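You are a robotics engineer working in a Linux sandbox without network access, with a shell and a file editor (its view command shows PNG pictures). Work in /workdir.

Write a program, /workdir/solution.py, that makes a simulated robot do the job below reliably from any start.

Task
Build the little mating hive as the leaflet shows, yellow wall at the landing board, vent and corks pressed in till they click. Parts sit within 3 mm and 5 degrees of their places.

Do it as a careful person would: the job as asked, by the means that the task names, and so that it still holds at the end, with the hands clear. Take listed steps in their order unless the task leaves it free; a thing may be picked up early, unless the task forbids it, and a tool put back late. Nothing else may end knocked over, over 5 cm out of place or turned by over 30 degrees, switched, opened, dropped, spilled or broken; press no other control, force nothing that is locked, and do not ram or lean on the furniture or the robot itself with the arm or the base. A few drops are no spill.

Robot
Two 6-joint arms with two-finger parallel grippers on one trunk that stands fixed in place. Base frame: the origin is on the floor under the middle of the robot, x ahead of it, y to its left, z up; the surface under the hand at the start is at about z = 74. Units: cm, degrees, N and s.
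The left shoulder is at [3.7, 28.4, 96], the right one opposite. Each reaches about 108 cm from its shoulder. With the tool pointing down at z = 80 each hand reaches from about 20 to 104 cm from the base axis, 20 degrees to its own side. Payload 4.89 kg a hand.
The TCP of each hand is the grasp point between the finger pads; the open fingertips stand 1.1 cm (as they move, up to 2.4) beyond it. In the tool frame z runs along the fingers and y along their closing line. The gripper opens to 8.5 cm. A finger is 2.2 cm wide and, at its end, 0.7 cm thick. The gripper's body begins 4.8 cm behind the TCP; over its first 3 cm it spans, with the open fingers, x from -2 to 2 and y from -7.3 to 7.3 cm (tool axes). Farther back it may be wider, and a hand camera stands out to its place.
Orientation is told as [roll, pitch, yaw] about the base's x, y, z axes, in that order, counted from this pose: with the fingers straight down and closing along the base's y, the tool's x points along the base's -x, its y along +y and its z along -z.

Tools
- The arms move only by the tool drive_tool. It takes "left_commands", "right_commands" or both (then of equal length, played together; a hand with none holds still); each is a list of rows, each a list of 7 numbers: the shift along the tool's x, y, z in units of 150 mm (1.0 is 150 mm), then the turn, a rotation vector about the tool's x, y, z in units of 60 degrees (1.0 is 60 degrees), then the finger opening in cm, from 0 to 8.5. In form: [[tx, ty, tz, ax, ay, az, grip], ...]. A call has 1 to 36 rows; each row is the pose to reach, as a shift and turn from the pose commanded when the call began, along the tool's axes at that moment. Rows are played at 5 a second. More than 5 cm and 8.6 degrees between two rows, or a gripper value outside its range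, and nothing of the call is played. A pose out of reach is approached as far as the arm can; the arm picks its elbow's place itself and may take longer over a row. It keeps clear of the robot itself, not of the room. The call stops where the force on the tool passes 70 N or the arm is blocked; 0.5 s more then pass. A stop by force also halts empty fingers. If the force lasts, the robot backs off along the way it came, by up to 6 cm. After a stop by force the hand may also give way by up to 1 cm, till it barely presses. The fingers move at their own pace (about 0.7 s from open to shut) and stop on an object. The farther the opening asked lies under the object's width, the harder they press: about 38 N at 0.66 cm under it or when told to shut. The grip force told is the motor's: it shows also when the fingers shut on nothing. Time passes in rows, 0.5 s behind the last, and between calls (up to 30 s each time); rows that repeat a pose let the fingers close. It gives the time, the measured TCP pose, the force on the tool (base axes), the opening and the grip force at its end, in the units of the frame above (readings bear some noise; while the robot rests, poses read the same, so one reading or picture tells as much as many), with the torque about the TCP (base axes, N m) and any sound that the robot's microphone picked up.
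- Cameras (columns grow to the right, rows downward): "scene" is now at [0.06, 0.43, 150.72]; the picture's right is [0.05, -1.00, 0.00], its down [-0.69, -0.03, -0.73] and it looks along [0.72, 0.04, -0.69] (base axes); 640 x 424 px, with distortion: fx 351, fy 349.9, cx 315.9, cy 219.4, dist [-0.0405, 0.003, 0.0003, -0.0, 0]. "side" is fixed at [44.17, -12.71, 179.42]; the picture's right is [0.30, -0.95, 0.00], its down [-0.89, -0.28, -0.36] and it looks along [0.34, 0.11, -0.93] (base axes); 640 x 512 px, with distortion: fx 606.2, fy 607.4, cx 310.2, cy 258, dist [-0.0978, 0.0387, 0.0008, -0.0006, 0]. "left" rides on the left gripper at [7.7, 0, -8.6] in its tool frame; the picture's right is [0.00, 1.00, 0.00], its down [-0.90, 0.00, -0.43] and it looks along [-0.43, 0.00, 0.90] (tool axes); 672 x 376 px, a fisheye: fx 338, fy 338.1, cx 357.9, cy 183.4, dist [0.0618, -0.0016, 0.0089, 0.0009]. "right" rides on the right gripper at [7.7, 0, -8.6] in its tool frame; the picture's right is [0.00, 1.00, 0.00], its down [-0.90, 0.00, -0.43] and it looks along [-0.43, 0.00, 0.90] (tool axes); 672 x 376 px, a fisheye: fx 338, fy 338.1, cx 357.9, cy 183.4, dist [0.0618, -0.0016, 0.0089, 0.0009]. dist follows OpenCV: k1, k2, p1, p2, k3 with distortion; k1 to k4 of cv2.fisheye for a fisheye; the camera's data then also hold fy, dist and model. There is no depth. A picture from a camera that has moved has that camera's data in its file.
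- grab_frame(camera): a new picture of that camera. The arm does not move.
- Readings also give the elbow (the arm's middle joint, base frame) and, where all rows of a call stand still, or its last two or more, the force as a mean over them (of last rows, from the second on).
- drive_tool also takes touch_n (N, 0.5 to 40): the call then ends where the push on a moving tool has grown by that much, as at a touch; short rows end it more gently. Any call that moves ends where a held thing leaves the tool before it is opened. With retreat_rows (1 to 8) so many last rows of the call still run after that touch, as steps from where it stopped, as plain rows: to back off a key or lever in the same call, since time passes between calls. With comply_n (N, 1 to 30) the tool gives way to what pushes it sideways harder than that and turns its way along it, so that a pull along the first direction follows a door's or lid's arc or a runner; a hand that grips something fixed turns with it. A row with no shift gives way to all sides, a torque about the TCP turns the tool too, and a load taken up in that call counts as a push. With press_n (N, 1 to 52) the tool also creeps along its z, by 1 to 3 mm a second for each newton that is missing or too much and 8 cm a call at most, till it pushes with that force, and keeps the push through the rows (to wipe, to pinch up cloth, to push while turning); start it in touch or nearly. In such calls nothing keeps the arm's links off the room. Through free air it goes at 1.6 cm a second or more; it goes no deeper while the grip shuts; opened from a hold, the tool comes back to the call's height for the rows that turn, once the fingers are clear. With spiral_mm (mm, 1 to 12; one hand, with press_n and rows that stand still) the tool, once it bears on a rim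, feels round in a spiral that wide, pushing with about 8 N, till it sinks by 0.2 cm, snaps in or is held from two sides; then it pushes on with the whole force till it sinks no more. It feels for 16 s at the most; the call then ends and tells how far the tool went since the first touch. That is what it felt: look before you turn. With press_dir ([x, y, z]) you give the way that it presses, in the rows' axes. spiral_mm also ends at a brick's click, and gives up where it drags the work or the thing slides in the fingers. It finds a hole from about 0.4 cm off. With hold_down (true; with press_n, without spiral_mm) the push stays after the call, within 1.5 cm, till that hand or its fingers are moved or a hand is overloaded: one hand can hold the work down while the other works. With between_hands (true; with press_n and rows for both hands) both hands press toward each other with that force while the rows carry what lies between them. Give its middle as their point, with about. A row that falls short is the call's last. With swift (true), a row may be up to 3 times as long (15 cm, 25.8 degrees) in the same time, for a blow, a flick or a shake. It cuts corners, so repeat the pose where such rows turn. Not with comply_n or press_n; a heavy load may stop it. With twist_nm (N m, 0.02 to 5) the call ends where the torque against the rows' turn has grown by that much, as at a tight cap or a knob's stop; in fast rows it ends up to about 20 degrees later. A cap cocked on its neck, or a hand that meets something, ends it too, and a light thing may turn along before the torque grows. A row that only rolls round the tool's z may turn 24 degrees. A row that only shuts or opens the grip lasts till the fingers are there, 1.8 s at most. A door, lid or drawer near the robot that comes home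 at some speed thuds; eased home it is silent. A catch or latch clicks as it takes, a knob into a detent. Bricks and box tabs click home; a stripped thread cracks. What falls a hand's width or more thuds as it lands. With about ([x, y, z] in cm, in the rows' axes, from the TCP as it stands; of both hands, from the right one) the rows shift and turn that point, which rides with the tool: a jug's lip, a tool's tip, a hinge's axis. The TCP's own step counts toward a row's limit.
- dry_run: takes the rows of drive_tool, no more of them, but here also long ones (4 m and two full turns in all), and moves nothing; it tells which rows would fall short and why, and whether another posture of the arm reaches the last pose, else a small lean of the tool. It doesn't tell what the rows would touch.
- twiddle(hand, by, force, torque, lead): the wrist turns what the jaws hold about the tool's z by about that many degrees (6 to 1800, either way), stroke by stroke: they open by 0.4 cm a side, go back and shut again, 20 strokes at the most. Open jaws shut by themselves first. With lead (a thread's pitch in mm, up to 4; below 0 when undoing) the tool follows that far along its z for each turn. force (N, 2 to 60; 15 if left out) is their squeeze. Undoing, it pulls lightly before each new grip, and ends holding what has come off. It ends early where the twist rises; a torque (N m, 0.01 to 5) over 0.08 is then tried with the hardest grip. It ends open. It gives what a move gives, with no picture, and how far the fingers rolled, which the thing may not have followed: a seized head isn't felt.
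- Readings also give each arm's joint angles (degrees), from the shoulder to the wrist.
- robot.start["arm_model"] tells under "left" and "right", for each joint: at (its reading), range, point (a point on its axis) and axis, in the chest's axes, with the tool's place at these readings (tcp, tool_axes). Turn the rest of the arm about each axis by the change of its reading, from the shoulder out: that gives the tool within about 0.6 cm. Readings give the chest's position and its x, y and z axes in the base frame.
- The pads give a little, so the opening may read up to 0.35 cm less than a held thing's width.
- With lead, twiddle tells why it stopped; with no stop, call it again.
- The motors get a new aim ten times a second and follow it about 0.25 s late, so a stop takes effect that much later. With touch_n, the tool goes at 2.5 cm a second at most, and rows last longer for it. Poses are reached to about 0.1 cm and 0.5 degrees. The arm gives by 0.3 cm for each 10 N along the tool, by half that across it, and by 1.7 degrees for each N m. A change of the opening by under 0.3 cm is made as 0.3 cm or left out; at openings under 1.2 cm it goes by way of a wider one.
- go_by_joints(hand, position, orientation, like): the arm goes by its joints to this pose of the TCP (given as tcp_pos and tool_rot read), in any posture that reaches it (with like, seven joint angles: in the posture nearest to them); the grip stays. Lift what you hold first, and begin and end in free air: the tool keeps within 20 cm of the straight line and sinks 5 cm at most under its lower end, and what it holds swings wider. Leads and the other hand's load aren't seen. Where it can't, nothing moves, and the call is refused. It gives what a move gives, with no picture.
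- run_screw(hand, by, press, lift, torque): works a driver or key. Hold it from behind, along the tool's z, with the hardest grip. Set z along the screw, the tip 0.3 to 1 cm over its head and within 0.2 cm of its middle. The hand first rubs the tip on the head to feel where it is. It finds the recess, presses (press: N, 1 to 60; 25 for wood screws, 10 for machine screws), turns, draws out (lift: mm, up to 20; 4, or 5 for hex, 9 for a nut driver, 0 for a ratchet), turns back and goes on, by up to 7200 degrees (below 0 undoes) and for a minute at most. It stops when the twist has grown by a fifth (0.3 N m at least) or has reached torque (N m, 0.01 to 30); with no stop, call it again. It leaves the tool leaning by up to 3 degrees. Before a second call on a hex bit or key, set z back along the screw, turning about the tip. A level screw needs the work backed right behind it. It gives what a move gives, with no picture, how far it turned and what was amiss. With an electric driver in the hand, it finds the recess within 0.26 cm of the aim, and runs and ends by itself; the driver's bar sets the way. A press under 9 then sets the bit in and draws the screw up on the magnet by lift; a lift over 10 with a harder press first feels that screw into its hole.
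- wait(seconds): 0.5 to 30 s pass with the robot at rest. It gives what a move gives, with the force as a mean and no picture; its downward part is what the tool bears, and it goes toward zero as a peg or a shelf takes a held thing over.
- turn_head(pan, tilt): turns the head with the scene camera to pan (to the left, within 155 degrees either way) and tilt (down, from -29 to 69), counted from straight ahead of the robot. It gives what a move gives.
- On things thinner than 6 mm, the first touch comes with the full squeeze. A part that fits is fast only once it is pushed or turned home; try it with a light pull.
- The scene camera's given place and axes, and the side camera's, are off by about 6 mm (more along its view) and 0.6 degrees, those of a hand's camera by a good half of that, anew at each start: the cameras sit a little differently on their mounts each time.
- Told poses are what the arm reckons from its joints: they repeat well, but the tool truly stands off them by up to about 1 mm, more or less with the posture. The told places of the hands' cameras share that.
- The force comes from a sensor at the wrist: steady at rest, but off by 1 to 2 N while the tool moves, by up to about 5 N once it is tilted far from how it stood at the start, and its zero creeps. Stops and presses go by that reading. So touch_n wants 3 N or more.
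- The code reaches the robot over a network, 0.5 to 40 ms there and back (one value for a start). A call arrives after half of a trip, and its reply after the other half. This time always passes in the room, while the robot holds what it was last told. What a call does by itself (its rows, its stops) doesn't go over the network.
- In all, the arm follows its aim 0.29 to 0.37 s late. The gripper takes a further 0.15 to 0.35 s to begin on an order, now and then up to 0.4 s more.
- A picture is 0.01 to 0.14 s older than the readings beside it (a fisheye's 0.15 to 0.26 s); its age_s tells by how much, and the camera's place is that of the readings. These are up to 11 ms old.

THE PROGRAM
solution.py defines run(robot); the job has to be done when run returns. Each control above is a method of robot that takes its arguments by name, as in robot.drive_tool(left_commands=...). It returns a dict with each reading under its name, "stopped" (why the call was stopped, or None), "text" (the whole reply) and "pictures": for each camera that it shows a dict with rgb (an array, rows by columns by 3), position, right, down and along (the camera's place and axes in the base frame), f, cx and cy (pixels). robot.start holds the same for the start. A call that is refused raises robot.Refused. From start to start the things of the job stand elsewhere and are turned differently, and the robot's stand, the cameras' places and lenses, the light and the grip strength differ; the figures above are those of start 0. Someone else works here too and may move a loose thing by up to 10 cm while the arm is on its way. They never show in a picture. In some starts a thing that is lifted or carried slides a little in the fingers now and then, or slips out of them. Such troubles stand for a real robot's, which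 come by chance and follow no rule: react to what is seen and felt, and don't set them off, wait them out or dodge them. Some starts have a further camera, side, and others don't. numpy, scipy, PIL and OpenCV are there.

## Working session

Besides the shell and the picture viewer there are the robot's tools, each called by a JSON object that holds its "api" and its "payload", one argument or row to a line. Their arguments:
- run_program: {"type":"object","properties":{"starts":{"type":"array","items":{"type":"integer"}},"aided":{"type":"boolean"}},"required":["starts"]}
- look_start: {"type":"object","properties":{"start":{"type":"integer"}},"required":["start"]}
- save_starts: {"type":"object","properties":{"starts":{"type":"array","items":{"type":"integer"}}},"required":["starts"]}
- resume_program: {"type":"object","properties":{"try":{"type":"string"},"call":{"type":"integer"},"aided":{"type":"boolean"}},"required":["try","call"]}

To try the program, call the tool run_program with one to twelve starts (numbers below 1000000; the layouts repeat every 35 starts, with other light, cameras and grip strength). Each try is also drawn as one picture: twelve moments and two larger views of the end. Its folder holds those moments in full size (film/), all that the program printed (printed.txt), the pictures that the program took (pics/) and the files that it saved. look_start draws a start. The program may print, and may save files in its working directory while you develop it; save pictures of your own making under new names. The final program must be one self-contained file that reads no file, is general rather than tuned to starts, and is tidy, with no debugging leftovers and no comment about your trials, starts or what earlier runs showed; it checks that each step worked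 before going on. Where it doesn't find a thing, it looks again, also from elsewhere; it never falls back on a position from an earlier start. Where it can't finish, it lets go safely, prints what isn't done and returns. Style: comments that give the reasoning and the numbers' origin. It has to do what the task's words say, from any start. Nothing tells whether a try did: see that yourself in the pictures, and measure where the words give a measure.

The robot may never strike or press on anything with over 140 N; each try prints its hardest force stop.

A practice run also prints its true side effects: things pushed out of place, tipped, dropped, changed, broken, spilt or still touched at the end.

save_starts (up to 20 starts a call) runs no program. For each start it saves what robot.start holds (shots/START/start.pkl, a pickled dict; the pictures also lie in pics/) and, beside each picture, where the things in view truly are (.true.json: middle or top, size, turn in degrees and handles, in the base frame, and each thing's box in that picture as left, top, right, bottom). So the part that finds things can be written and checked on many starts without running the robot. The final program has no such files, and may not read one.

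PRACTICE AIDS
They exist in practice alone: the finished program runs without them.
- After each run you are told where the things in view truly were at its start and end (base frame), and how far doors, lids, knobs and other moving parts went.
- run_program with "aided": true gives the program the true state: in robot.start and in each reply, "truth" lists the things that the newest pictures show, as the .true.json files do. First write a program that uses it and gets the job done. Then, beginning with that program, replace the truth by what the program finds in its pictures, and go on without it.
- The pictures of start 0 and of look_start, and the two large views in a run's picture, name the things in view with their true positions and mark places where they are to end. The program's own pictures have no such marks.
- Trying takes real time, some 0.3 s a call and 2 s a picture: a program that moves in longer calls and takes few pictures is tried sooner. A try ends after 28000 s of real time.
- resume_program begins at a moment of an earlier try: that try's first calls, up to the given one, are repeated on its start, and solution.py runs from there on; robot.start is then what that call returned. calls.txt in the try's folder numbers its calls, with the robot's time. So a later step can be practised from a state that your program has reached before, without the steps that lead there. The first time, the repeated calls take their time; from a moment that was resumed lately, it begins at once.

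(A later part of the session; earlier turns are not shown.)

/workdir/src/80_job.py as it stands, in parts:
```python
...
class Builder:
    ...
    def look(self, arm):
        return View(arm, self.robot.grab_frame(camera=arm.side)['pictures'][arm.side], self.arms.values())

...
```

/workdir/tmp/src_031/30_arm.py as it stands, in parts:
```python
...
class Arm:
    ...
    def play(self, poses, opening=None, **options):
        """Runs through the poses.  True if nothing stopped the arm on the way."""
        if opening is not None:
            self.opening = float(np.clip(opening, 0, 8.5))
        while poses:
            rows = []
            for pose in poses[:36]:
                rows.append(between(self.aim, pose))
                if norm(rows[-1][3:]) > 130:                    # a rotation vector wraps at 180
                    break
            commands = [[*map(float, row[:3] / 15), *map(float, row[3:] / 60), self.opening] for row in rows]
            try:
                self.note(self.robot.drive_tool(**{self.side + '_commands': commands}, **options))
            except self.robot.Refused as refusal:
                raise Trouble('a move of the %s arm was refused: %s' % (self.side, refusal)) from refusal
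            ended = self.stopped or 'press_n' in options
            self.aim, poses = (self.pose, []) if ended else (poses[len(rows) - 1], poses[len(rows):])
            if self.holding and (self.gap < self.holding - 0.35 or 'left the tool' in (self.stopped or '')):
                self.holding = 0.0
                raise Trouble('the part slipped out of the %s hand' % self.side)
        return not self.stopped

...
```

```bash
cd /workdir && cat dev/mont.py; ls runs/032_start1032/pics | grep png | sort -n | awk -F_ '$1>480 && $1<560' | paste - - - - - - - - - -; cat dev/trace.py; cat dev/build.py; cat dev/mkck.py
```

```text
import sys,cv2,numpy as np
def mont(fs,out='tmp/a.png',cols=2,sc=1.4,flip=True):
    ims=[]
    for f in fs:
        i=cv2.imread(f) if isinstance(f,str) else f
        if flip: i=i[::-1,::-1]
        i=cv2.resize(np.ascontiguousarray(i),None,fx=sc,fy=sc,interpolation=cv2.INTER_CUBIC if sc>1 else cv2.INTER_AREA)
        if isinstance(f,str): cv2.putText(i,f.split('/')[-1],(5,16),0,.5,(0,255,255),1)
        ims.append(i)
    H=max(i.shape[0] for i in ims);W=max(i.shape[1] for i in ims)
    ims=[np.pad(i,((0,H-i.shape[0]),(0,W-i.shape[1]),(0,0))) for i in ims]
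    while len(ims)%cols: ims.append(ims[0]*0)
    cv2.imwrite(out,np.vstack([np.hstack(ims[i:i+cols]) for i in range(0,len(ims),cols)]))
if __name__=='__main__': mont(sys.argv[4:],sys.argv[1],int(sys.argv[2]),float(sys.argv[3]))
489_right.png	490_left.png	493_left.png	501_left.png	502_right.png	519_left.png	520_right.png	523_right.png	532_right.png	533_left.png
540_right.png	541_left.png	551_left.png	553_left.png	555_left.png	557_left.png				
import time as _time, pickle as _pickle, traceback as _tb, io as _io
np.set_printoptions(suppress=True,linewidth=200,precision=2)
LOG=[]; _N=[0]; _T0=_time.time(); _CALLS=[0]; _TRUTH=[None]
def _w(*a):
    with open('log.txt','a') as f: print('%3d'%_CALLS[0],*a,file=f)
def _p(T): return '(%.2f %.2f %.2f y%.1f)'%(*T[:3,3],heading(T))
_CL=('Builder','Arm','Bench','Part','Shape','View','Grip','Plan','Pinch')
class _P(_pickle.Pickler):
    def persistent_id(s,o):
        if isinstance(o,type) and o.__name__ in _CL: return ('class',o.__name__)
        if isinstance(o,_Robot): return ('robot',)
        if isinstance(o,Shape):
            for k,v in SHAPES.items():
                if v is o: return ('shape',k)
        if isinstance(o,np.ndarray) and o.ndim==3 and o.shape[0]>300 and o.shape[2]==3 and o.shape[1]>300:
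            return ('png',cv2.imencode('.png',o)[1].tobytes()) if o.dtype==np.uint8 else ('none',)
def _load(f,robot=None):
    class U(_pickle.Unpickler):
        def persistent_load(s,p):
            return {'class':lambda:globals()[p[1]],'robot':lambda:robot,'shape':lambda:SHAPES[p[1]],'none':lambda:None,
                    'png':lambda:cv2.imdecode(np.frombuffer(p[1],np.uint8),1)}[p[0]]()
    return U(open(f,'rb')).load()
def _dump(o,f):
    with open(f,'wb') as h: _P(h).dump(o)
_NAMES={'floor':'hive floor','yellow wall':'yellow front wall','white wall':'white long wall','end wall':'end wall','frame':'comb frame','excluder':'queen excluder','feeder':'feeder tub','gate':'entrance gate','crown board':'crown board','roof':'hive roof','vent':'vent insert','cork':'cork stopper'}
def _truth(name,T):
    th=_TRUTH[0]
    if not th: return ''
    th=th['things'] if isinstance(th,dict) else th
    sh=SHAPES[name]; c=carry(T,(sh.low+sh.high)/2)
    if name=='floor': c=carry(T,[0,-1.5,6.9])
    ts=[t for t in th if t.get('name')==_NAMES[name]]
    if not ts: return 'no truth'
    t=min(ts,key=lambda t:norm(np.array(t['centre'])-c))
    return 'TRUE-est %s yaw %.1f tilt %s (est %.1f) z %s'%(T[:3,:3].T@(np.array(t['centre'])-c),(t['yaw']-heading(T)+45)%90-45,t.get('tilt'),np.degrees(np.arccos(np.clip(T[2,2],-1,1))),t['foot_top_z'])
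def TRACE(kind,B,*a):
    if kind=='sight':
        views,part,before=a; view=views[0]; _N[0]+=1
        _w('  sight#%d'%_CALLS[0],part.name,'held' if part.arm else '','sup %.2f hits %d'%(part.support,part.hits)+' +'*(len(views)>1),between(before,part.pose),_truth(part.name,part.seen_from(view)))
        _dump((B,views,part,before),'v%03d_%s.pkl'%(_CALLS[0],part.name.replace(' ','_')))
    elif kind=='surveyed': _dump(B,'surveyed.pkl'); _w('SURVEY',[x.mount for x in B.arms.values()],['%s %.2f'%(p.name[:4],p.support) for p in B.bench.parts])
    elif kind=='off seat':
        th=_TRUTH[0]; th=th and (th['things'] if isinstance(th,dict) else th); name,seat=STEPS[B.built]; e=''
        fl=[t for t in th or [] if t['name']=='hive floor']; ts=[t for t in th or [] if t['name']==_NAMES[name]]
        if fl and ts:
            F=frame(*fl[0]['centre'],fl[0]['yaw'])@frame(0,1.5,-6.9); sh=SHAPES[name]; c=carry(seat,(sh.low+sh.high)/2)
            t=min(ts,key=lambda t:norm(carry(inverse(F),t['centre'])-c)); e='TRUE %s yaw %.1f tilt %s'%(carry(inverse(F),t['centre'])-c,(t['yaw']-fl[0]['yaw']+45)%90-45,t.get('tilt'))
        _w('   off seat %.2f'%a[0],name,e)
    elif kind=='guess': g=a[0]; _w('  guess',g.name,g.middle(),'up',g.pose[:3,2],'sup %.2f hits %d'%(g.support,g.hits),_truth(g.name,g.pose))
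    elif kind=='close': _dump((B,*a,_TRUTH[0]),'close%03d.pkl'%_CALLS[0])
    elif kind=='views': _dump((B,*a),'views%03d.pkl'%_CALLS[0])
    elif kind=='step': _dump(B,'ck%03d.pkl'%_CALLS[0]); _w('STEP',*a,'t=%.0f'%(_time.time()-_T0))
    elif kind=='plan':
        part,plan=a; g=plan.grip.pose
        _w('PLAN',part.name,_p(part.pose),plan.side,'grip',g[:3,3],'tilt %.0f'%np.degrees(np.arcsin(g[2,0])) if type(plan.grip) is Grip else 'PINCH w%.1f along %s close %s; world along %s'%(plan.grip.width,g[:3,2],g[:3,1],(part.pose@g)[:3,2]),'drop',plan.drop,'cost %.1f'%plan.cost)
    elif kind=='site': _w('SITE',_p(a[0]),[p.name for p in a[1]])
    elif kind=='TROUBLE' and not isinstance(a[0],Trouble): _w('TROUBLE',_tb.format_exc())
    elif kind=='text': _w('  ',[l for l in a[0].text.split('\n') if not any(k in l for k in('tcp_pos','joint','elbow','chest','head','torque','rot')) and not l.startswith('left_' if a[0].side=='right' else 'right_')])
    else: _w('  ',kind,*[round(float(x),2) if isinstance(x,(float,np.floating)) else x for x in a])
class _Robot:
    def __init__(s,r): s.r=r; s.start=r.start; s.Refused=r.Refused
    def __getattr__(s,k):
        def call(**kw):
            _CALLS[0]+=1; out=getattr(s.r,k)(**kw)
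            if out.get('truth'): _TRUTH[0]=out['truth']
            with open('replies.txt','a') as f: print(_CALLS[0],k,{a:(len(b) if 'commands' in a else b) for a,b in kw.items()},out['text'].replace('\n',' | '),file=f)
            snd=[l for l in out['text'].split('\n') if any(w in l.lower() for w in('sound','click','thud','heard'))]
            if snd: _w('   SOUND',[x[:160] for x in snd])
            if out.get('stopped') and 'changed by' not in str(out['stopped']): _w('   STOP',out['stopped'])
            return out
        return call
_run=run; _Builder=Builder
def run(robot):
    global Builder
    robot=_Robot(robot)
    if RESUME:
        B=_load(RESUME,robot); _CALLS[0]=int(RESUME[-7:-4]) if RESUME[-8]=='k' else int(RESUME[-8:-4])
        _Builder.__new__=lambda cls,*a: B if a and a[0] is robot else object.__new__(cls)
        _Builder.__init__=lambda s,r: None
        _Builder.survey=lambda s: None; _sf=_Builder.site_floor; _first=[getattr(B,'sited',True)]
        def site_floor(s):
            if not (_first and _first.pop()): _sf(s)
        _Builder.site_floor=site_floor
    try: _run(robot)
    except Exception: _w(_tb.format_exc()); print(_tb.format_exc()[-600:])
    _w('END t=%.0f'%(_time.time()-_T0))
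"""dev: concatenates src/*.py (and optionally dev tails; a .pkl argument is a checkpoint to resume) into solution.py"""
import sys,glob,os
def source(*args):
    ck=[os.path.abspath(a) for a in args if a.endswith('.pkl')]; tails=[a for a in args if a.endswith('.py')]
    s=''.join(open(f).read() for f in sorted(glob.glob('/workdir/src/*.py')))
    if tails: return s+'\n\nRESUME=%r\n'%(ck[0] if ck else None)+''.join('\n\n'+open(t).read() for t in tails)
    return ''.join(l for l in s.splitlines(True) if not l.strip().startswith(('TRACE(','LOG.append(')))
if __name__=='__main__':
    s=source(*sys.argv[1:]); compile(s,'solution.py','exec'); open('/workdir/solution.py','w').write(s); print(len(s.splitlines()),'lines')
"""dev: makes a checkpoint out of a saved view file: mkck.py runs/X/vNNN_name.pkl"""
from lib import *
from lib import _load,_dump,_Robot
f=sys.argv[1]; B=_load(f)[0]
if not hasattr(B,'sited'): B.sited=B.built>0
B.passed=set(); B.astray=[]
for p in B.bench.parts:
    if p.name!='floor': p.shape=SHAPES[p.name]
import os; out=os.path.dirname(f)+'/ck'+os.path.basename(f)[1:4]+'.pkl'
class R: pass
for o in [B,*B.arms.values()]: o.robot=_Robot.__new__(_Robot)
_dump(B,out); print(out)
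```

```bash
cd /workdir && P=runs/032_start1032/pics && ./py dev/mont.py tmp/a.png 2 1.0 $P/523_right.png $P/532_right.png $P/533_left.png $P/540_right.png $P/541_left.png $P/520_right.png
```

```text
(no output)
```

View /workdir/tmp/a.png

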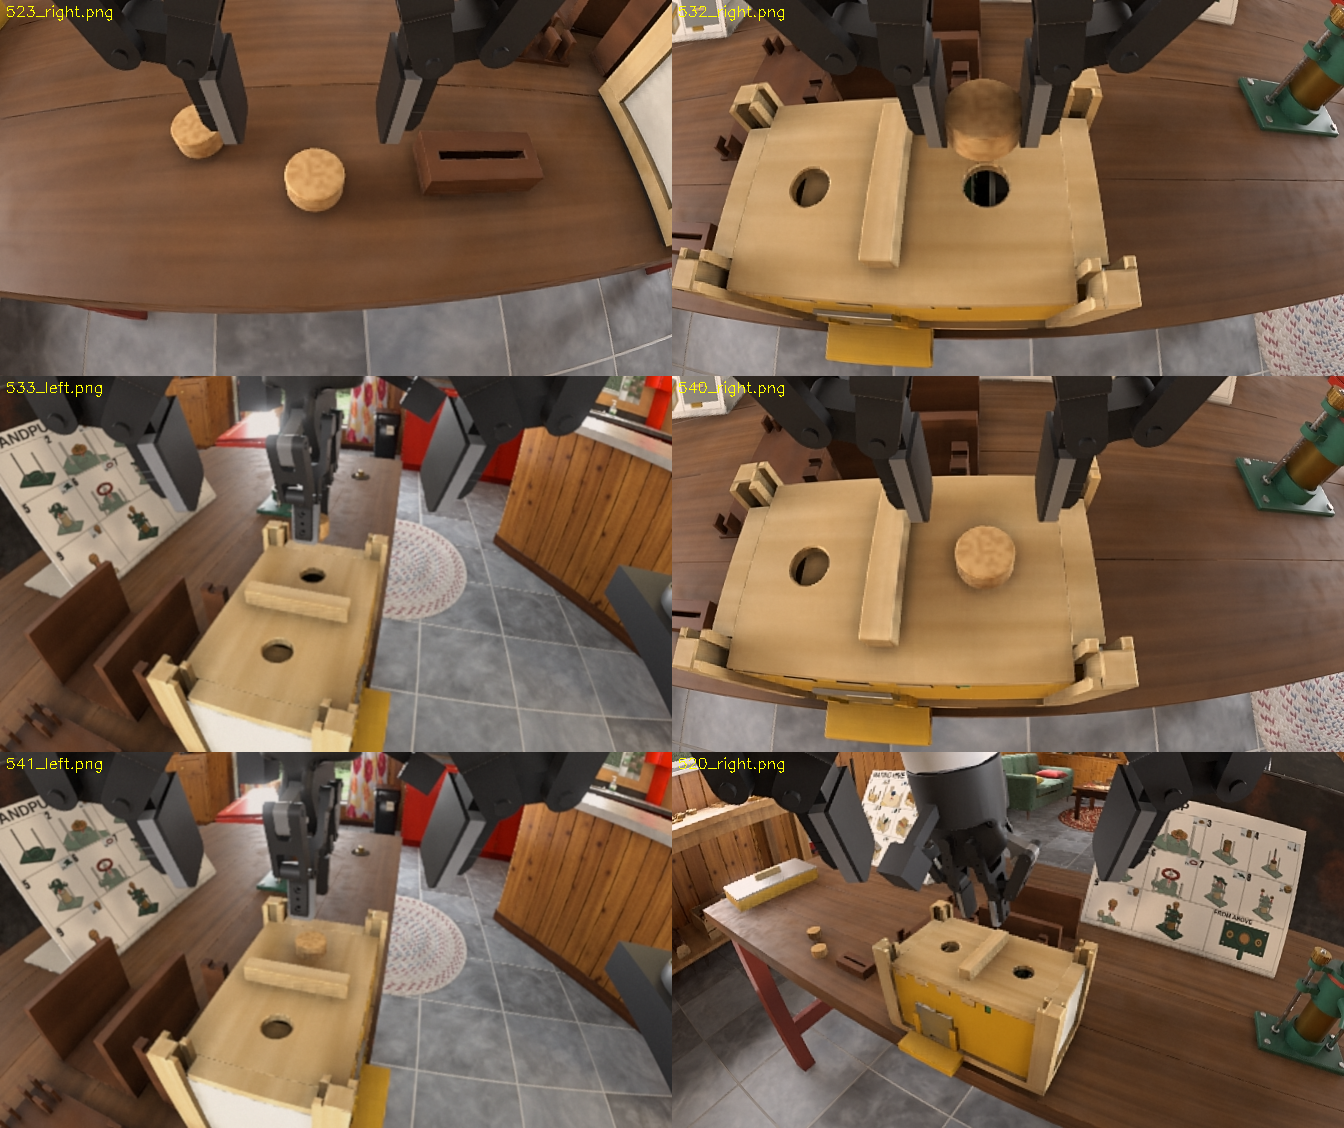

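```bash
cd /workdir && ls runs/032_start1036/pics | grep png | sort -n | head -90 | paste - - - - - - - - - - ; sed -n 190,270p runs/032_start1036/calls.txt | sed 's/drive_tool/d/;s/grab_frame/PIC/' | paste - - - - - - - -
```

```text
000_left.png	000_right.png	000_scene.png	000_side.png	004_left.png	006_left.png	009_left.png	011_left.png	015_right.png	018_right.png
020_right.png	023_right.png	027_left.png	030_left.png	032_left.png	036_right.png	039_right.png	041_right.png	046_left.png	056_left.png
057_right.png	063_left.png	068_left.png	077_left.png	078_right.png	084_left.png	088_right.png	098_right.png	099_left.png	104_right.png
105_left.png	110_right.png	114_left.png	116_left.png	118_left.png	121_left.png	124_left.png	132_left.png	133_right.png	140_left.png
141_right.png	145_right.png	153_right.png	154_left.png	174_right.png	175_left.png	180_left.png	189_left.png	190_right.png	195_left.png
199_right.png	206_right.png	207_left.png	226_right.png	227_left.png	232_left.png	241_left.png	242_right.png	260_left.png	261_right.png
264_right.png	273_right.png	274_left.png	299_right.png	300_left.png	304_right.png	313_right.png	314_left.png	326_left.png	328_left.png
331_left.png	333_left.png	335_left.png	337_left.png	340_left.png	343_left.png	346_left.png	348_left.png	350_left.png	352_left.png
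355_right.png	357_right.png	359_right.png	361_right.png	365_left.png	367_left.png	370_left.png	373_left.png	378_right.png	380_right.png
190 531.5 s d	191 533.4 s d	192 535.5 s d	193 535.5 s PIC	194 535.5 s PIC	195 543.0 s d	196 547.5 s d	197 551.6 s d
198 551.6 s PIC	199 553.1 s d	200 556.1 s d	201 557.6 s d	202 559.5 s d	203 564.8 s d	204 568.1 s d	205 573.7 s d
206 573.7 s PIC	207 573.7 s PIC	208 575.7 s d	209 577.6 s d	210 579.1 s d	211 581.0 s d	212 582.9 s d	213 584.7 s d
214 586.6 s d	215 588.5 s d	216 590.4 s d	217 592.5 s d	218 598.0 s d	219 599.9 s d	220 601.7 s d	221 603.6 s d
222 604.9 s d	223 607.0 s d	224 607.0 s PIC	225 607.0 s PIC	226 613.5 s d	227 618.2 s d	228 618.2 s PIC	229 619.6 s d
230 622.7 s d	231 624.2 s d	232 626.1 s d	233 631.4 s d	234 634.7 s d	235 639.3 s d	236 639.3 s PIC	237 639.3 s PIC
238 641.2 s d	239 643.1 s d	240 644.6 s d	241 646.5 s d	242 648.4 s d	243 650.2 s d	244 652.1 s d	245 654.0 s d
246 655.9 s d	247 657.8 s d	248 659.7 s d	249 661.5 s d	250 663.4 s d	251 665.3 s d	252 667.2 s d	253 669.1 s d
254 671.2 s d	255 676.5 s d	256 678.3 s d	257 680.2 s d	258 682.1 s d	259 683.4 s d	260 685.5 s d	261 685.5 s PIC
262 685.5 s PIC	263 691.1 s d	264 695.4 s d	265 698.9 s d	266 698.9 s PIC	267 700.3 s d	268 703.4 s d	269 705.4 s d
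270 707.2 s d							
```

View /workdir/runs/032_start1036/film.png

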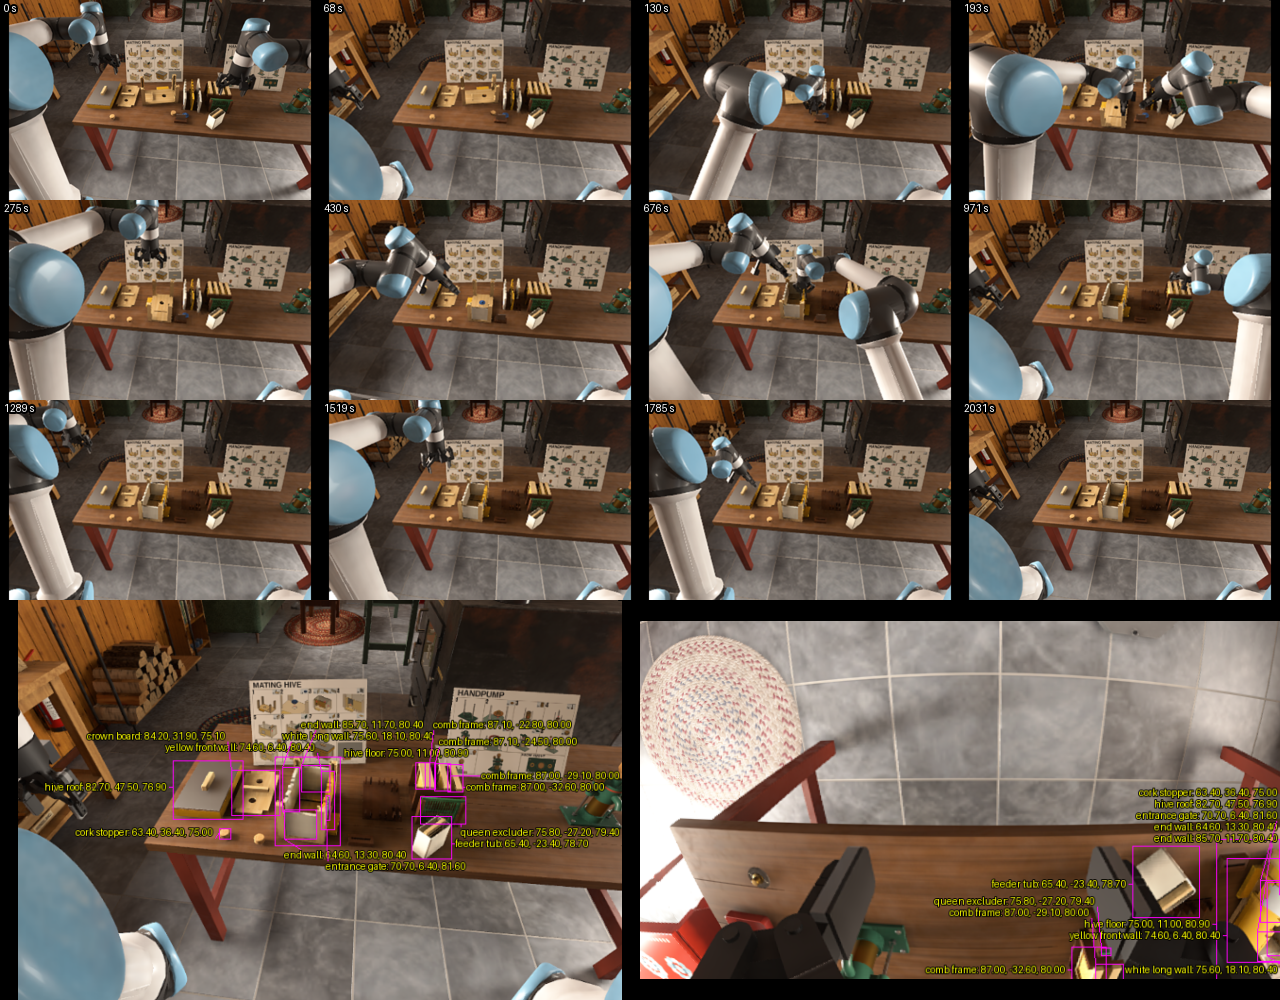

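```bash
cd /workdir && sed -n 270,310p runs/032_start1036/calls.txt | sed 's/drive_tool/d/;s/grab_frame/PIC/' | paste - - - - - - - -; P=runs/032_start1036/pics && ./py dev/mont.py tmp/a.png 2 1.0 $P/304_right.png $P/313_right.png $P/314_left.png $P/326_left.png $P/331_left.png $P/340_left.png
```

```text
270 707.2 s d	271 709.1 s d	272 714.9 s d	273 719.8 s d	274 719.8 s PIC	275 719.9 s PIC	276 723.3 s d	277 725.2 s d
278 726.9 s d	279 728.8 s d	280 730.6 s d	281 732.5 s d	282 734.4 s d	283 736.3 s d	284 737.2 s d	285 744.0 s d
286 748.1 s d	287 748.1 s PIC	288 751.2 s d	289 751.2 s PIC	290 755.7 s d	291 755.8 s PIC	292 758.9 s d	293 758.9 s PIC
294 776.3 s d	295 776.3 s PIC	296 780.5 s d	297 780.5 s PIC	298 784.8 s d	299 787.7 s d	300 787.7 s PIC	301 792.2 s d
302 793.9 s d	303 793.9 s PIC	304 811.4 s d	305 811.4 s PIC	306 814.3 s d	307 814.3 s PIC	308 817.6 s d	309 817.6 s PIC
310 820.6 s d							
```

View /workdir/tmp/a.png

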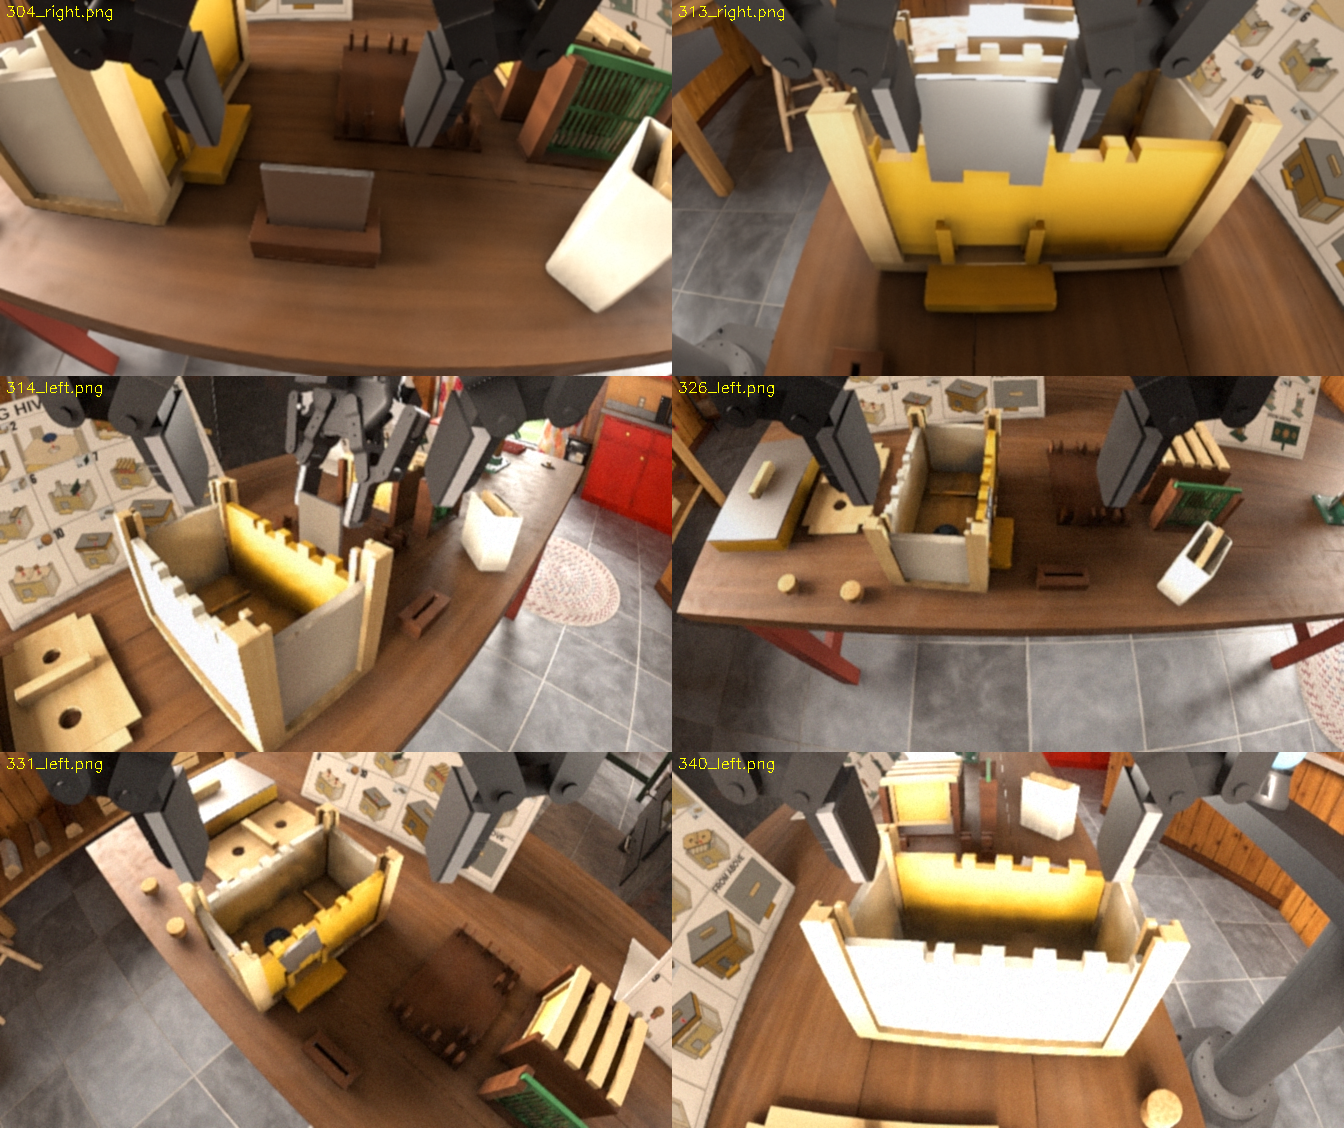

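```bash
cd /workdir && ./py dev/build.py dev/trace.py
```

```text
2472 lines
```

{"api": "run_program", "payload": {
  "starts": [1032,1036],
  "aided": true
}}

```text
start 1032: the program ran to its end; ended at 1188 s after 533 calls; force stops 0; side effects: none; picture: runs/033_start1032/film.png
truly, at the start (base frame, cm): hive floor middle [84.3, 15.6, 80.9], turned -85.0 degrees; yellow front wall middle [84.2, -5.3, 79.3], turned 180.0 degrees; white long wall middle [84.2, -1.1, 79.3], turned -180.0 degrees; end wall middle [77.8, -9.9, 79.3], turned -90.0 degrees; end wall middle [90.6, -9.9, 79.3], turned -90.0 degrees; comb frame middle [87.0, -16.8, 80.0], turned -90.0 degrees; comb frame middle [87.0, -20.4, 80.0], turned -90.0 degrees; comb frame middle [87.0, -24.0, 80.0], turned -90.0 degrees; comb frame middle [87.0, -27.6, 80.0], turned -90.0 degrees; queen excluder middle [75.8, -22.2, 79.4], turned 0.0 degrees; feeder tub middle [69.0, -19.6, 78.7], turned 165.0 degrees; entrance gate middle [65.2, 1.0, 77.2], turned -90.0 degrees; crown board middle [78.4, 36.3, 75.1], turned 3.0 degrees; hive roof middle [77.6, 54.9, 76.9], turned -7.0 degrees; vent insert middle [69.5, 23.9, 75.0], turned -147.0 degrees; cork stopper middle [67.7, 17.1, 75.0], turned -108.0 degrees
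truly, at the end (base frame, cm): hive floor middle [64.0, -25.1, 80.9], turned -91.0 degrees; yellow front wall middle [59.4, -25.0, 80.4], turned -91.0 degrees; white long wall middle [71.1, -25.2, 80.4], turned -91.0 degrees; end wall middle [65.3, -35.6, 80.4], turned -91.0 degrees; end wall middle [65.6, -14.6, 80.4], turned -91.0 degrees; comb frame middle [65.5, -16.9, 81.0], turned -91.0 degrees; comb frame middle [65.4, -20.1, 81.0], turned -91.0 degrees; comb frame middle [65.4, -23.3, 81.0], turned -91.0 degrees; comb frame middle [65.4, -26.5, 81.0], turned -91.0 degrees; queen excluder middle [65.3, -29.0, 80.4], turned 89.0 degrees; feeder tub middle [65.4, -32.6, 80.3], turned 89.0 degrees; entrance gate middle [59.1, -21.7, 78.4], turned -91.0 degrees; crown board middle [65.5, -25.0, 86.3], turned 89.0 degrees; hive roof middle [65.5, -25.1, 87.7], turned -90.0 degrees; vent insert middle [65.5, -21.7, 75.9], turned -146.0 degrees; cork stopper middle [65.5, -20.0, 86.3], turned -111.0 degrees

start 1036: the program ran to its end; ended at 1198 s after 538 calls; force stops 0; side effects: none; picture: runs/033_start1036/film.png
truly, at the start (base frame, cm): hive floor middle [86.1, 10.9, 80.9], turned 102.0 degrees; yellow front wall middle [84.2, -10.3, 79.3], turned 180.0 degrees; white long wall middle [84.2, -6.1, 79.3], turned -180.0 degrees; end wall middle [77.8, -14.9, 79.3], turned -90.0 degrees; end wall middle [90.6, -14.9, 79.3], turned -90.0 degrees; comb frame middle [87.0, -21.8, 80.0], turned -90.0 degrees; comb frame middle [87.0, -25.4, 80.0], turned -90.0 degrees; comb frame middle [87.0, -29.0, 80.0], turned -90.0 degrees; comb frame middle [87.0, -32.6, 80.0], turned -90.0 degrees; queen excluder middle [75.8, -27.2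, 79.4], turned 0.0 degrees; feeder tub middle [65.4, -23.4, 78.7], turned -136.0 degrees; entrance gate middle [65.2, -4.0, 77.2], turned -90.0 degrees; crown board middle [84.2, 31.9, 75.1], turned 0.0 degrees; hive roof middle [82.7, 47.5, 76.9], turned 0.0 degrees; vent insert middle [69.6, -6.9, 75.0], turned 103.0 degrees; cork stopper middle [63.4, 36.4, 75.0], turned 91.0 degrees
truly, at the end (base frame, cm): hive floor middle [70.6, 12.4, 80.9], turned -180.0 degrees; yellow front wall middle [70.7, 17.0, 80.4], turned -180.0 degrees; white long wall middle [70.7, 5.1, 80.4], turned -180.0 degrees; end wall middle [60.1, 10.7, 80.4], turned 0.0 degrees; end wall middle [81.2, 10.8, 80.4], turned 0.0 degrees; comb frame middle [79.0, 10.8, 81.0], turned 0.0 degrees; comb frame middle [75.7, 10.9, 81.0], turned 1.0 degrees; comb frame middle [72.5, 10.9, 81.0], turned 0.0 degrees; comb frame middle [69.3, 10.8, 81.0], turned 0.0 degrees; queen excluder middle [66.9, 10.8, 80.4], turned 0.0 degrees; feeder tub middle [63.2, 10.8, 80.3], turned -180.0 degrees; entrance gate middle [74.0, 17.4, 78.4], turned -180.0 degrees; crown board middle [70.7, 10.9, 86.3], turned 0.0 degrees; hive roof middle [70.6, 10.9, 87.7], turned 1.0 degrees; vent insert middle [74.0, 10.9, 75.9], turned 134.0 degrees; cork stopper middle [75.7, 10.9, 86.3], turned 90.0 degrees
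```

```bash
cd /workdir; grep -n -A14 "STEP.*cork" runs/033_start1032/log.txt | cut -c1-220; cat dev/rep.py; grep -ho "heard: [^|]*" runs/0[23]*/replies.txt | sort | uniq -c | sort -rn | head -20
```

```text
180:461 STEP 13 cork t=1238
181-462 PLAN cork (64.13 10.61 74.00 y1.3) right grip [0.   0.   3.06] tilt 0 drop 0 cost 0.4
182-464   sight#464 cork  sup 0.55 hits 49 [ 0.04 -0.06  0.    0.    0.   -0.  ] TRUE-est [3.68 6.47 0.  ] yaw -19.3 tilt 0 (est 0.0) z [74.0, 76.0]
183-473   sight#473 floor  sup 0.66 hits 434 [ 0.02  0.02 -0.   -0.   -0.   -0.13] TRUE-est [ 0.06 -0.02  0.  ] yaw -0.3 tilt 0 (est 0.0) z [74.0, 87.8]
184-473    agree [array([ 0.05,  0.06,  0.12, -0.09, -0.05, -0.02])] 0.72
185-473   sight#473 cork held sup 0.39 hits 46 + [ 0.06 -0.02 -0.03 -0.02  0.28  0.  ] TRUE-est [  1.95  47.15 -16.02] yaw -17.4 tilt 0 (est 0.5) z [74.0, 76.0]
186-473    slid 0.46 [-0.01 -0.02 -0.02 -0.01  4.29  0.  ] TRUE-est [  3.07  47.14 -15.85] yaw -17.4 tilt 0 (est 4.5) z [74.0, 76.0]
187-473    slid 0.47 [-0.01 -0.04  1.47 -0.3   4.34  0.05] TRUE-est [  3.12  47.23 -15.6 ] yaw -17.5 tilt 0 (est 4.5) z [74.0, 76.0]
188-475    lowered 0.1
189-476    SOUND ['heard: snap']
190-476    pressed -0.06 [-6.14  0.5  40.98] {'snap'}
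191-481   sight#481 floor  sup 0.71 hits 462 [ 0.01  0.   -0.    0.    0.    0.14] TRUE-est [ 0.05 -0.03  0.  ] yaw -0.4 tilt 0 (est 0.0) z [74.0, 87.8]
192-481    agree [array([-0.01,  0.06,  0.13, -0.1 ,  0.03, -0.06])] 0.73
193-481    off seat 0.00 cork TRUE [-47.26   1.56 -11.3 ] yaw -17.0 tilt 0
194:481 STEP 14 cork t=1312
195-482 PLAN cork (67.67 17.18 74.00 y2.3) right grip [0.   0.   3.06] tilt 0 drop 0 cost 0.4
196-484   sight#484 cork  sup 0.56 hits 49 [ 0.04 -0.08  0.    0.    0.    0.  ] TRUE-est [-0.01 -0.01  0.  ] yaw -20.3 tilt 0 (est 0.0) z [74.0, 76.0]
197-493   sight#493 floor  sup 0.69 hits 463 [-0.01 -0.02  0.   -0.   -0.   -0.11] TRUE-est [ 0.06 -0.    0.  ] yaw -0.3 tilt 0 (est 0.0) z [74.0, 87.8]
198-493    agree [array([-0.03,  0.1 ,  0.03,  0.03,  0.03,  0.03])] 0.6
199-493   sight#493 cork held sup 0.41 hits 49 + [-0.02 -0.01 -0.11 -0.01  0.3  -0.  ] TRUE-est [ 0.03 -0.04  0.1 ] yaw -19.6 tilt 0 (est 0.5) z [90.0, 92.0]
200-493    slid 0.47 [-0.12 -0.   -0.06 -0.    3.88 -0.  ] TRUE-est [ 0.05 -0.04  0.06] yaw -19.6 tilt 0 (est 4.1) z [90.0, 92.0]
201-493    slid 0.47 [-0.12 -0.01  1.44  0.11  4.32  0.  ] TRUE-est [ 0.05 -0.04  0.06] yaw -19.6 tilt 0 (est 4.5) z [90.0, 92.0]
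202-495    lowered 0.03
203-496    SOUND ['heard: snap']
204-496    pressed -0.13 [-6.24 -0.96 40.98] {'snap'}
205-501   sight#501 floor  sup 0.67 hits 413 [ 0.01  0.04 -0.   -0.   -0.   -0.05] TRUE-est [0.05 0.06 0.  ] yaw -0.3 tilt 0 (est 0.0) z [74.0, 87.8]
206-501    agree [array([ 0.01,  0.08,  0.06, -0.01, -0.01,  0.07])] 0.62
207-501    off seat 0.00 cork TRUE [-0.13 -0.09 -0.  ] yaw -20.0 tilt 0
208-501 STEP 15 roof t=1375
import sys,re
run,a,b=sys.argv[1],int(sys.argv[2]),int(sys.argv[3]); side=sys.argv[4] if len(sys.argv)>4 else None
for l in open(f'/workdir/runs/{run}/replies.txt'):
    m=re.match(r'(\d+) ',l)
    if not m or not a<=int(m[1])<=b: continue
    s=side or ('left' if 'left' in l.split('time_s')[0] else 'right')
    g=lambda k:(re.search(k+r': (\[[^\]]*\]|[\d.]+)',l) or [0,''])[1]
    print(l.split(' time_s')[0].strip().replace('drive_tool ','').replace('_commands','')[:60],g('time_s'),g(s+'_tcp_pos'),g(s+'_tool_rot'),'F',g(s+'_contact_force'),g(s+'_mean force'),'T',g(s+'_wrist_torque'),g(s+'_finger_gap'),g(s+'_grasp_force'),l.split('head pan')[-1].split('|',1)[-1].strip()[:150] if 'head pan' in l else '')
    151 heard: snap
     48 heard: thud
      5 heard: thud 
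      4 heard: thud, thud
      2 heard: pop
      1 heard: thud, thud, thud
      1 heard: thud, thud 
      1 heard: snap 
```

```bash
cd /workdir && ./py dev/rep.py 033_start1032 474 479 | cut -c1-260; ./py dev/rep.py 033_start1032 494 499 | cut -c1-260
cat > solution.py <<'E'
import numpy as np
def show(tag, r):
    print(tag, r['time_s'], r['right_tcp_pos'], r['right_tool_rot'], r['right_contact_force'], r['right_finger_gap'], r['stopped'], [l for l in r['text'].split('\n') if 'heard' in l or 'press' in l])
def run(robot):
    show('start', robot.start)
    show('release', robot.drive_tool(right_commands=[[0,0,0,0,0,0,4.2]]))
    show('wait', robot.wait(seconds=1))
    open('/nonexistent/probe')
E
```

```text
474 {'right': 4} 1052.8 [65.21, -30.02, 90.59] [0.2, -0.2, -0.6] F [-0.3, 0.4, 0.3] [-0.03, 0.46, 0.41] T [-0.07, -0.03, 0.03] 2.96 44.8 , tilt: [11.9, 42.4]
475 {'right': 17, 'touch_n': 3} 1056.0 [65.28, -30.02, 88.49] [0.2, -0.2, -0.6] F [0.2, 1.0, 1.5]  T [-0.16, 0.04, 0.04] 2.96 44.5 stopped in row 13 (right hand): the force on the tool changed by as much as was asked; the commanded pose now lies on the row's l
476 {'right': 12, 'press_n': 50, 'press_dir': [0.00489510413 1059.0 [65.37, -30.04, 88.33] [-0.1, -0.4, -0.6] F [-7.7, 0.5, 48.6] [-6.14, 0.5, 40.98] T [-0.12, 0.5, 0.04] 2.96 45.0 heard: snap
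477 {'right': 1} 1061.3 [65.46, -30.07, 88.35] [-0.1, -0.3, -0.6] F [-0.3, 0.9, 0.4] [-0.39, 0.95, 0.6] T [-0.14, -0.03, 0.01] 4.2 0.1 , tilt: [11.9, 42.4]
478 {'right': 7} 1063.4 [65.26, -30.03, 91.14] [-0.1, -0.3, -0.6] F [0.2, 0.4, -0.1] [-0.13, 0.43, -0.06] T [-0.09, 0.05, 0.01] 4.2 0.0 , tilt: [11.9, 42.4]
479 {'right': 6} 1065.2 [65.33, -30.01, 93.33] [-0.1, -0.3, -0.6] F [-0.4, 1.1, -0.1] [-0.33, 0.78, -0.04] T [-0.16, -0.05, 0.01] 4.2 0.0 , tilt: [11.9, 42.4]
494 {'right': 4} 1102.1 [65.46, -20.07, 90.66] [0.0, -0.3, -0.9] F [0.0, 0.6, 0.8] [-0.02, 0.53, 0.73] T [-0.11, 0.01, 0.01] 2.96 44.8 , tilt: [11.9, 42.4]
495 {'right': 17, 'touch_n': 3} 1105.5 [65.52, -20.04, 88.5] [0.0, -0.3, -0.9] F [-0.1, 0.5, 1.7]  T [-0.06, 0.02, 0.02] 2.96 44.9 stopped in row 14 (right hand): the force on the tool changed by as much as was asked; the commanded pose now lies on the row's l
496 {'right': 12, 'press_n': 50, 'press_dir': [0.00530962575 1108.6 [65.57, -20.02, 88.34] [-0.1, -0.6, -1.0] F [-7.2, -1.4, 48.7] [-6.24, -0.96, 40.98] T [-0.18, 0.39, 0.0] 2.96 45.1 heard: snap
497 {'right': 1} 1110.7 [65.58, -20.03, 88.36] [-0.1, -0.6, -1.0] F [-0.2, 0.5, 0.8] [-0.3, 0.72, 1.11] T [-0.08, -0.02, 0.03] 4.2 0.0 , tilt: [11.9, 42.4]
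498 {'right': 7} 1112.7 [65.52, -20.05, 91.12] [-0.1, -0.6, -1.0] F [0.1, 0.6, -0.3] [-0.05, 0.39, -0.19] T [-0.09, 0.03, 0.02] 4.2 0.1 , tilt: [11.9, 42.4]
499 {'right': 6} 1114.6 [65.55, -20.04, 93.31] [-0.1, -0.6, -1.0] F [-0.1, 0.3, -0.3] [-0.11, 0.61, -0.05] T [-0.05, 0.01, 0.0] 4.2 0.0 , tilt: [11.9, 42.4]
```

{"api": "resume_program", "payload": {
  "try": "032_start1032",
  "call": 489
}}

```text
start 1032: the program crashed; ended at 1117 s after 2 calls; force stops 0; side effects: none; picture: runs/034_start1032/film.png
truly, at the start (base frame, cm): hive floor middle [84.3, 15.6, 80.9], turned -85.0 degrees; yellow front wall middle [84.2, -5.3, 79.3], turned 180.0 degrees; white long wall middle [84.2, -1.1, 79.3], turned -180.0 degrees; end wall middle [77.8, -9.9, 79.3], turned -90.0 degrees; end wall middle [90.6, -9.9, 79.3], turned -90.0 degrees; comb frame middle [87.0, -16.8, 80.0], turned -90.0 degrees; comb frame middle [87.0, -20.4, 80.0], turned -90.0 degrees; comb frame middle [87.0, -24.0, 80.0], turned -90.0 degrees; comb frame middle [87.0, -27.6, 80.0], turned -90.0 degrees; queen excluder middle [75.8, -22.2, 79.4], turned 0.0 degrees; feeder tub middle [69.0, -19.6, 78.7], turned 165.0 degrees; entrance gate middle [65.2, 1.0, 77.2], turned -90.0 degrees; crown board middle [78.4, 36.3, 75.1], turned 3.0 degrees; hive roof middle [77.6, 54.9, 76.9], turned -7.0 degrees; vent insert middle [69.5, 23.9, 75.0], turned -147.0 degrees; cork stopper middle [67.7, 17.1, 75.0], turned -108.0 degrees
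truly, at the end (base frame, cm): hive floor middle [64.0, -25.0, 80.9], turned -90.0 degrees; yellow front wall middle [59.4, -25.1, 80.4], turned -90.0 degrees; white long wall middle [71.2, -25.1, 80.4], turned -90.0 degrees; end wall middle [65.5, -35.5, 80.4], turned -90.0 degrees; end wall middle [65.5, -14.5, 80.4], turned -90.0 degrees; comb frame middle [65.5, -16.9, 81.0], turned -90.0 degrees; comb frame middle [65.5, -20.1, 81.0], turned -90.0 degrees; comb frame middle [65.4, -23.2, 81.0], turned -90.0 degrees; comb frame middle [65.5, -26.4, 81.0], turned -90.0 degrees; queen excluder middle [65.6, -28.9, 80.4], turned -90.0 degrees; feeder tub middle [65.5, -32.6, 80.3], turned 90.0 degrees; entrance gate middle [59.1, -21.6, 78.4], turned -90.0 degrees; crown board middle [65.6, -25.0, 86.3], turned 90.0 degrees; hive roof middle [77.6, 54.9, 76.9], turned -7.0 degrees; vent insert middle [65.5, -21.6, 75.9], turned -153.0 degrees; cork stopper middle [67.7, 17.1, 75.0], turned -108.0 degrees
start 1113.4 [65.62, -29.95, 88.36] [-0.1, -0.3, -0.1] [-7.6, 0.2, 48.5] 2.92 None []
release 1115.5 [65.71, -30.0, 88.35] [0.1, -0.2, -0.2] [0.0, 0.8, 0.3] 4.2 None ['heard: snap']
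wait 1117.0 [65.71, -29.99, 88.35] [0.1, -0.2, -0.2] [0.1, 0.5, 0.2] 4.2 None []
Traceback (most recent call last):
  File "solution.py", line 8, in run
    open('/nonexistent/probe')
    ~~~~^^^^^^^^^^^^^^^^^^^^^^
FileNotFoundError: [Errno 2] No such file or directory: '/nonexistent/probe'
```

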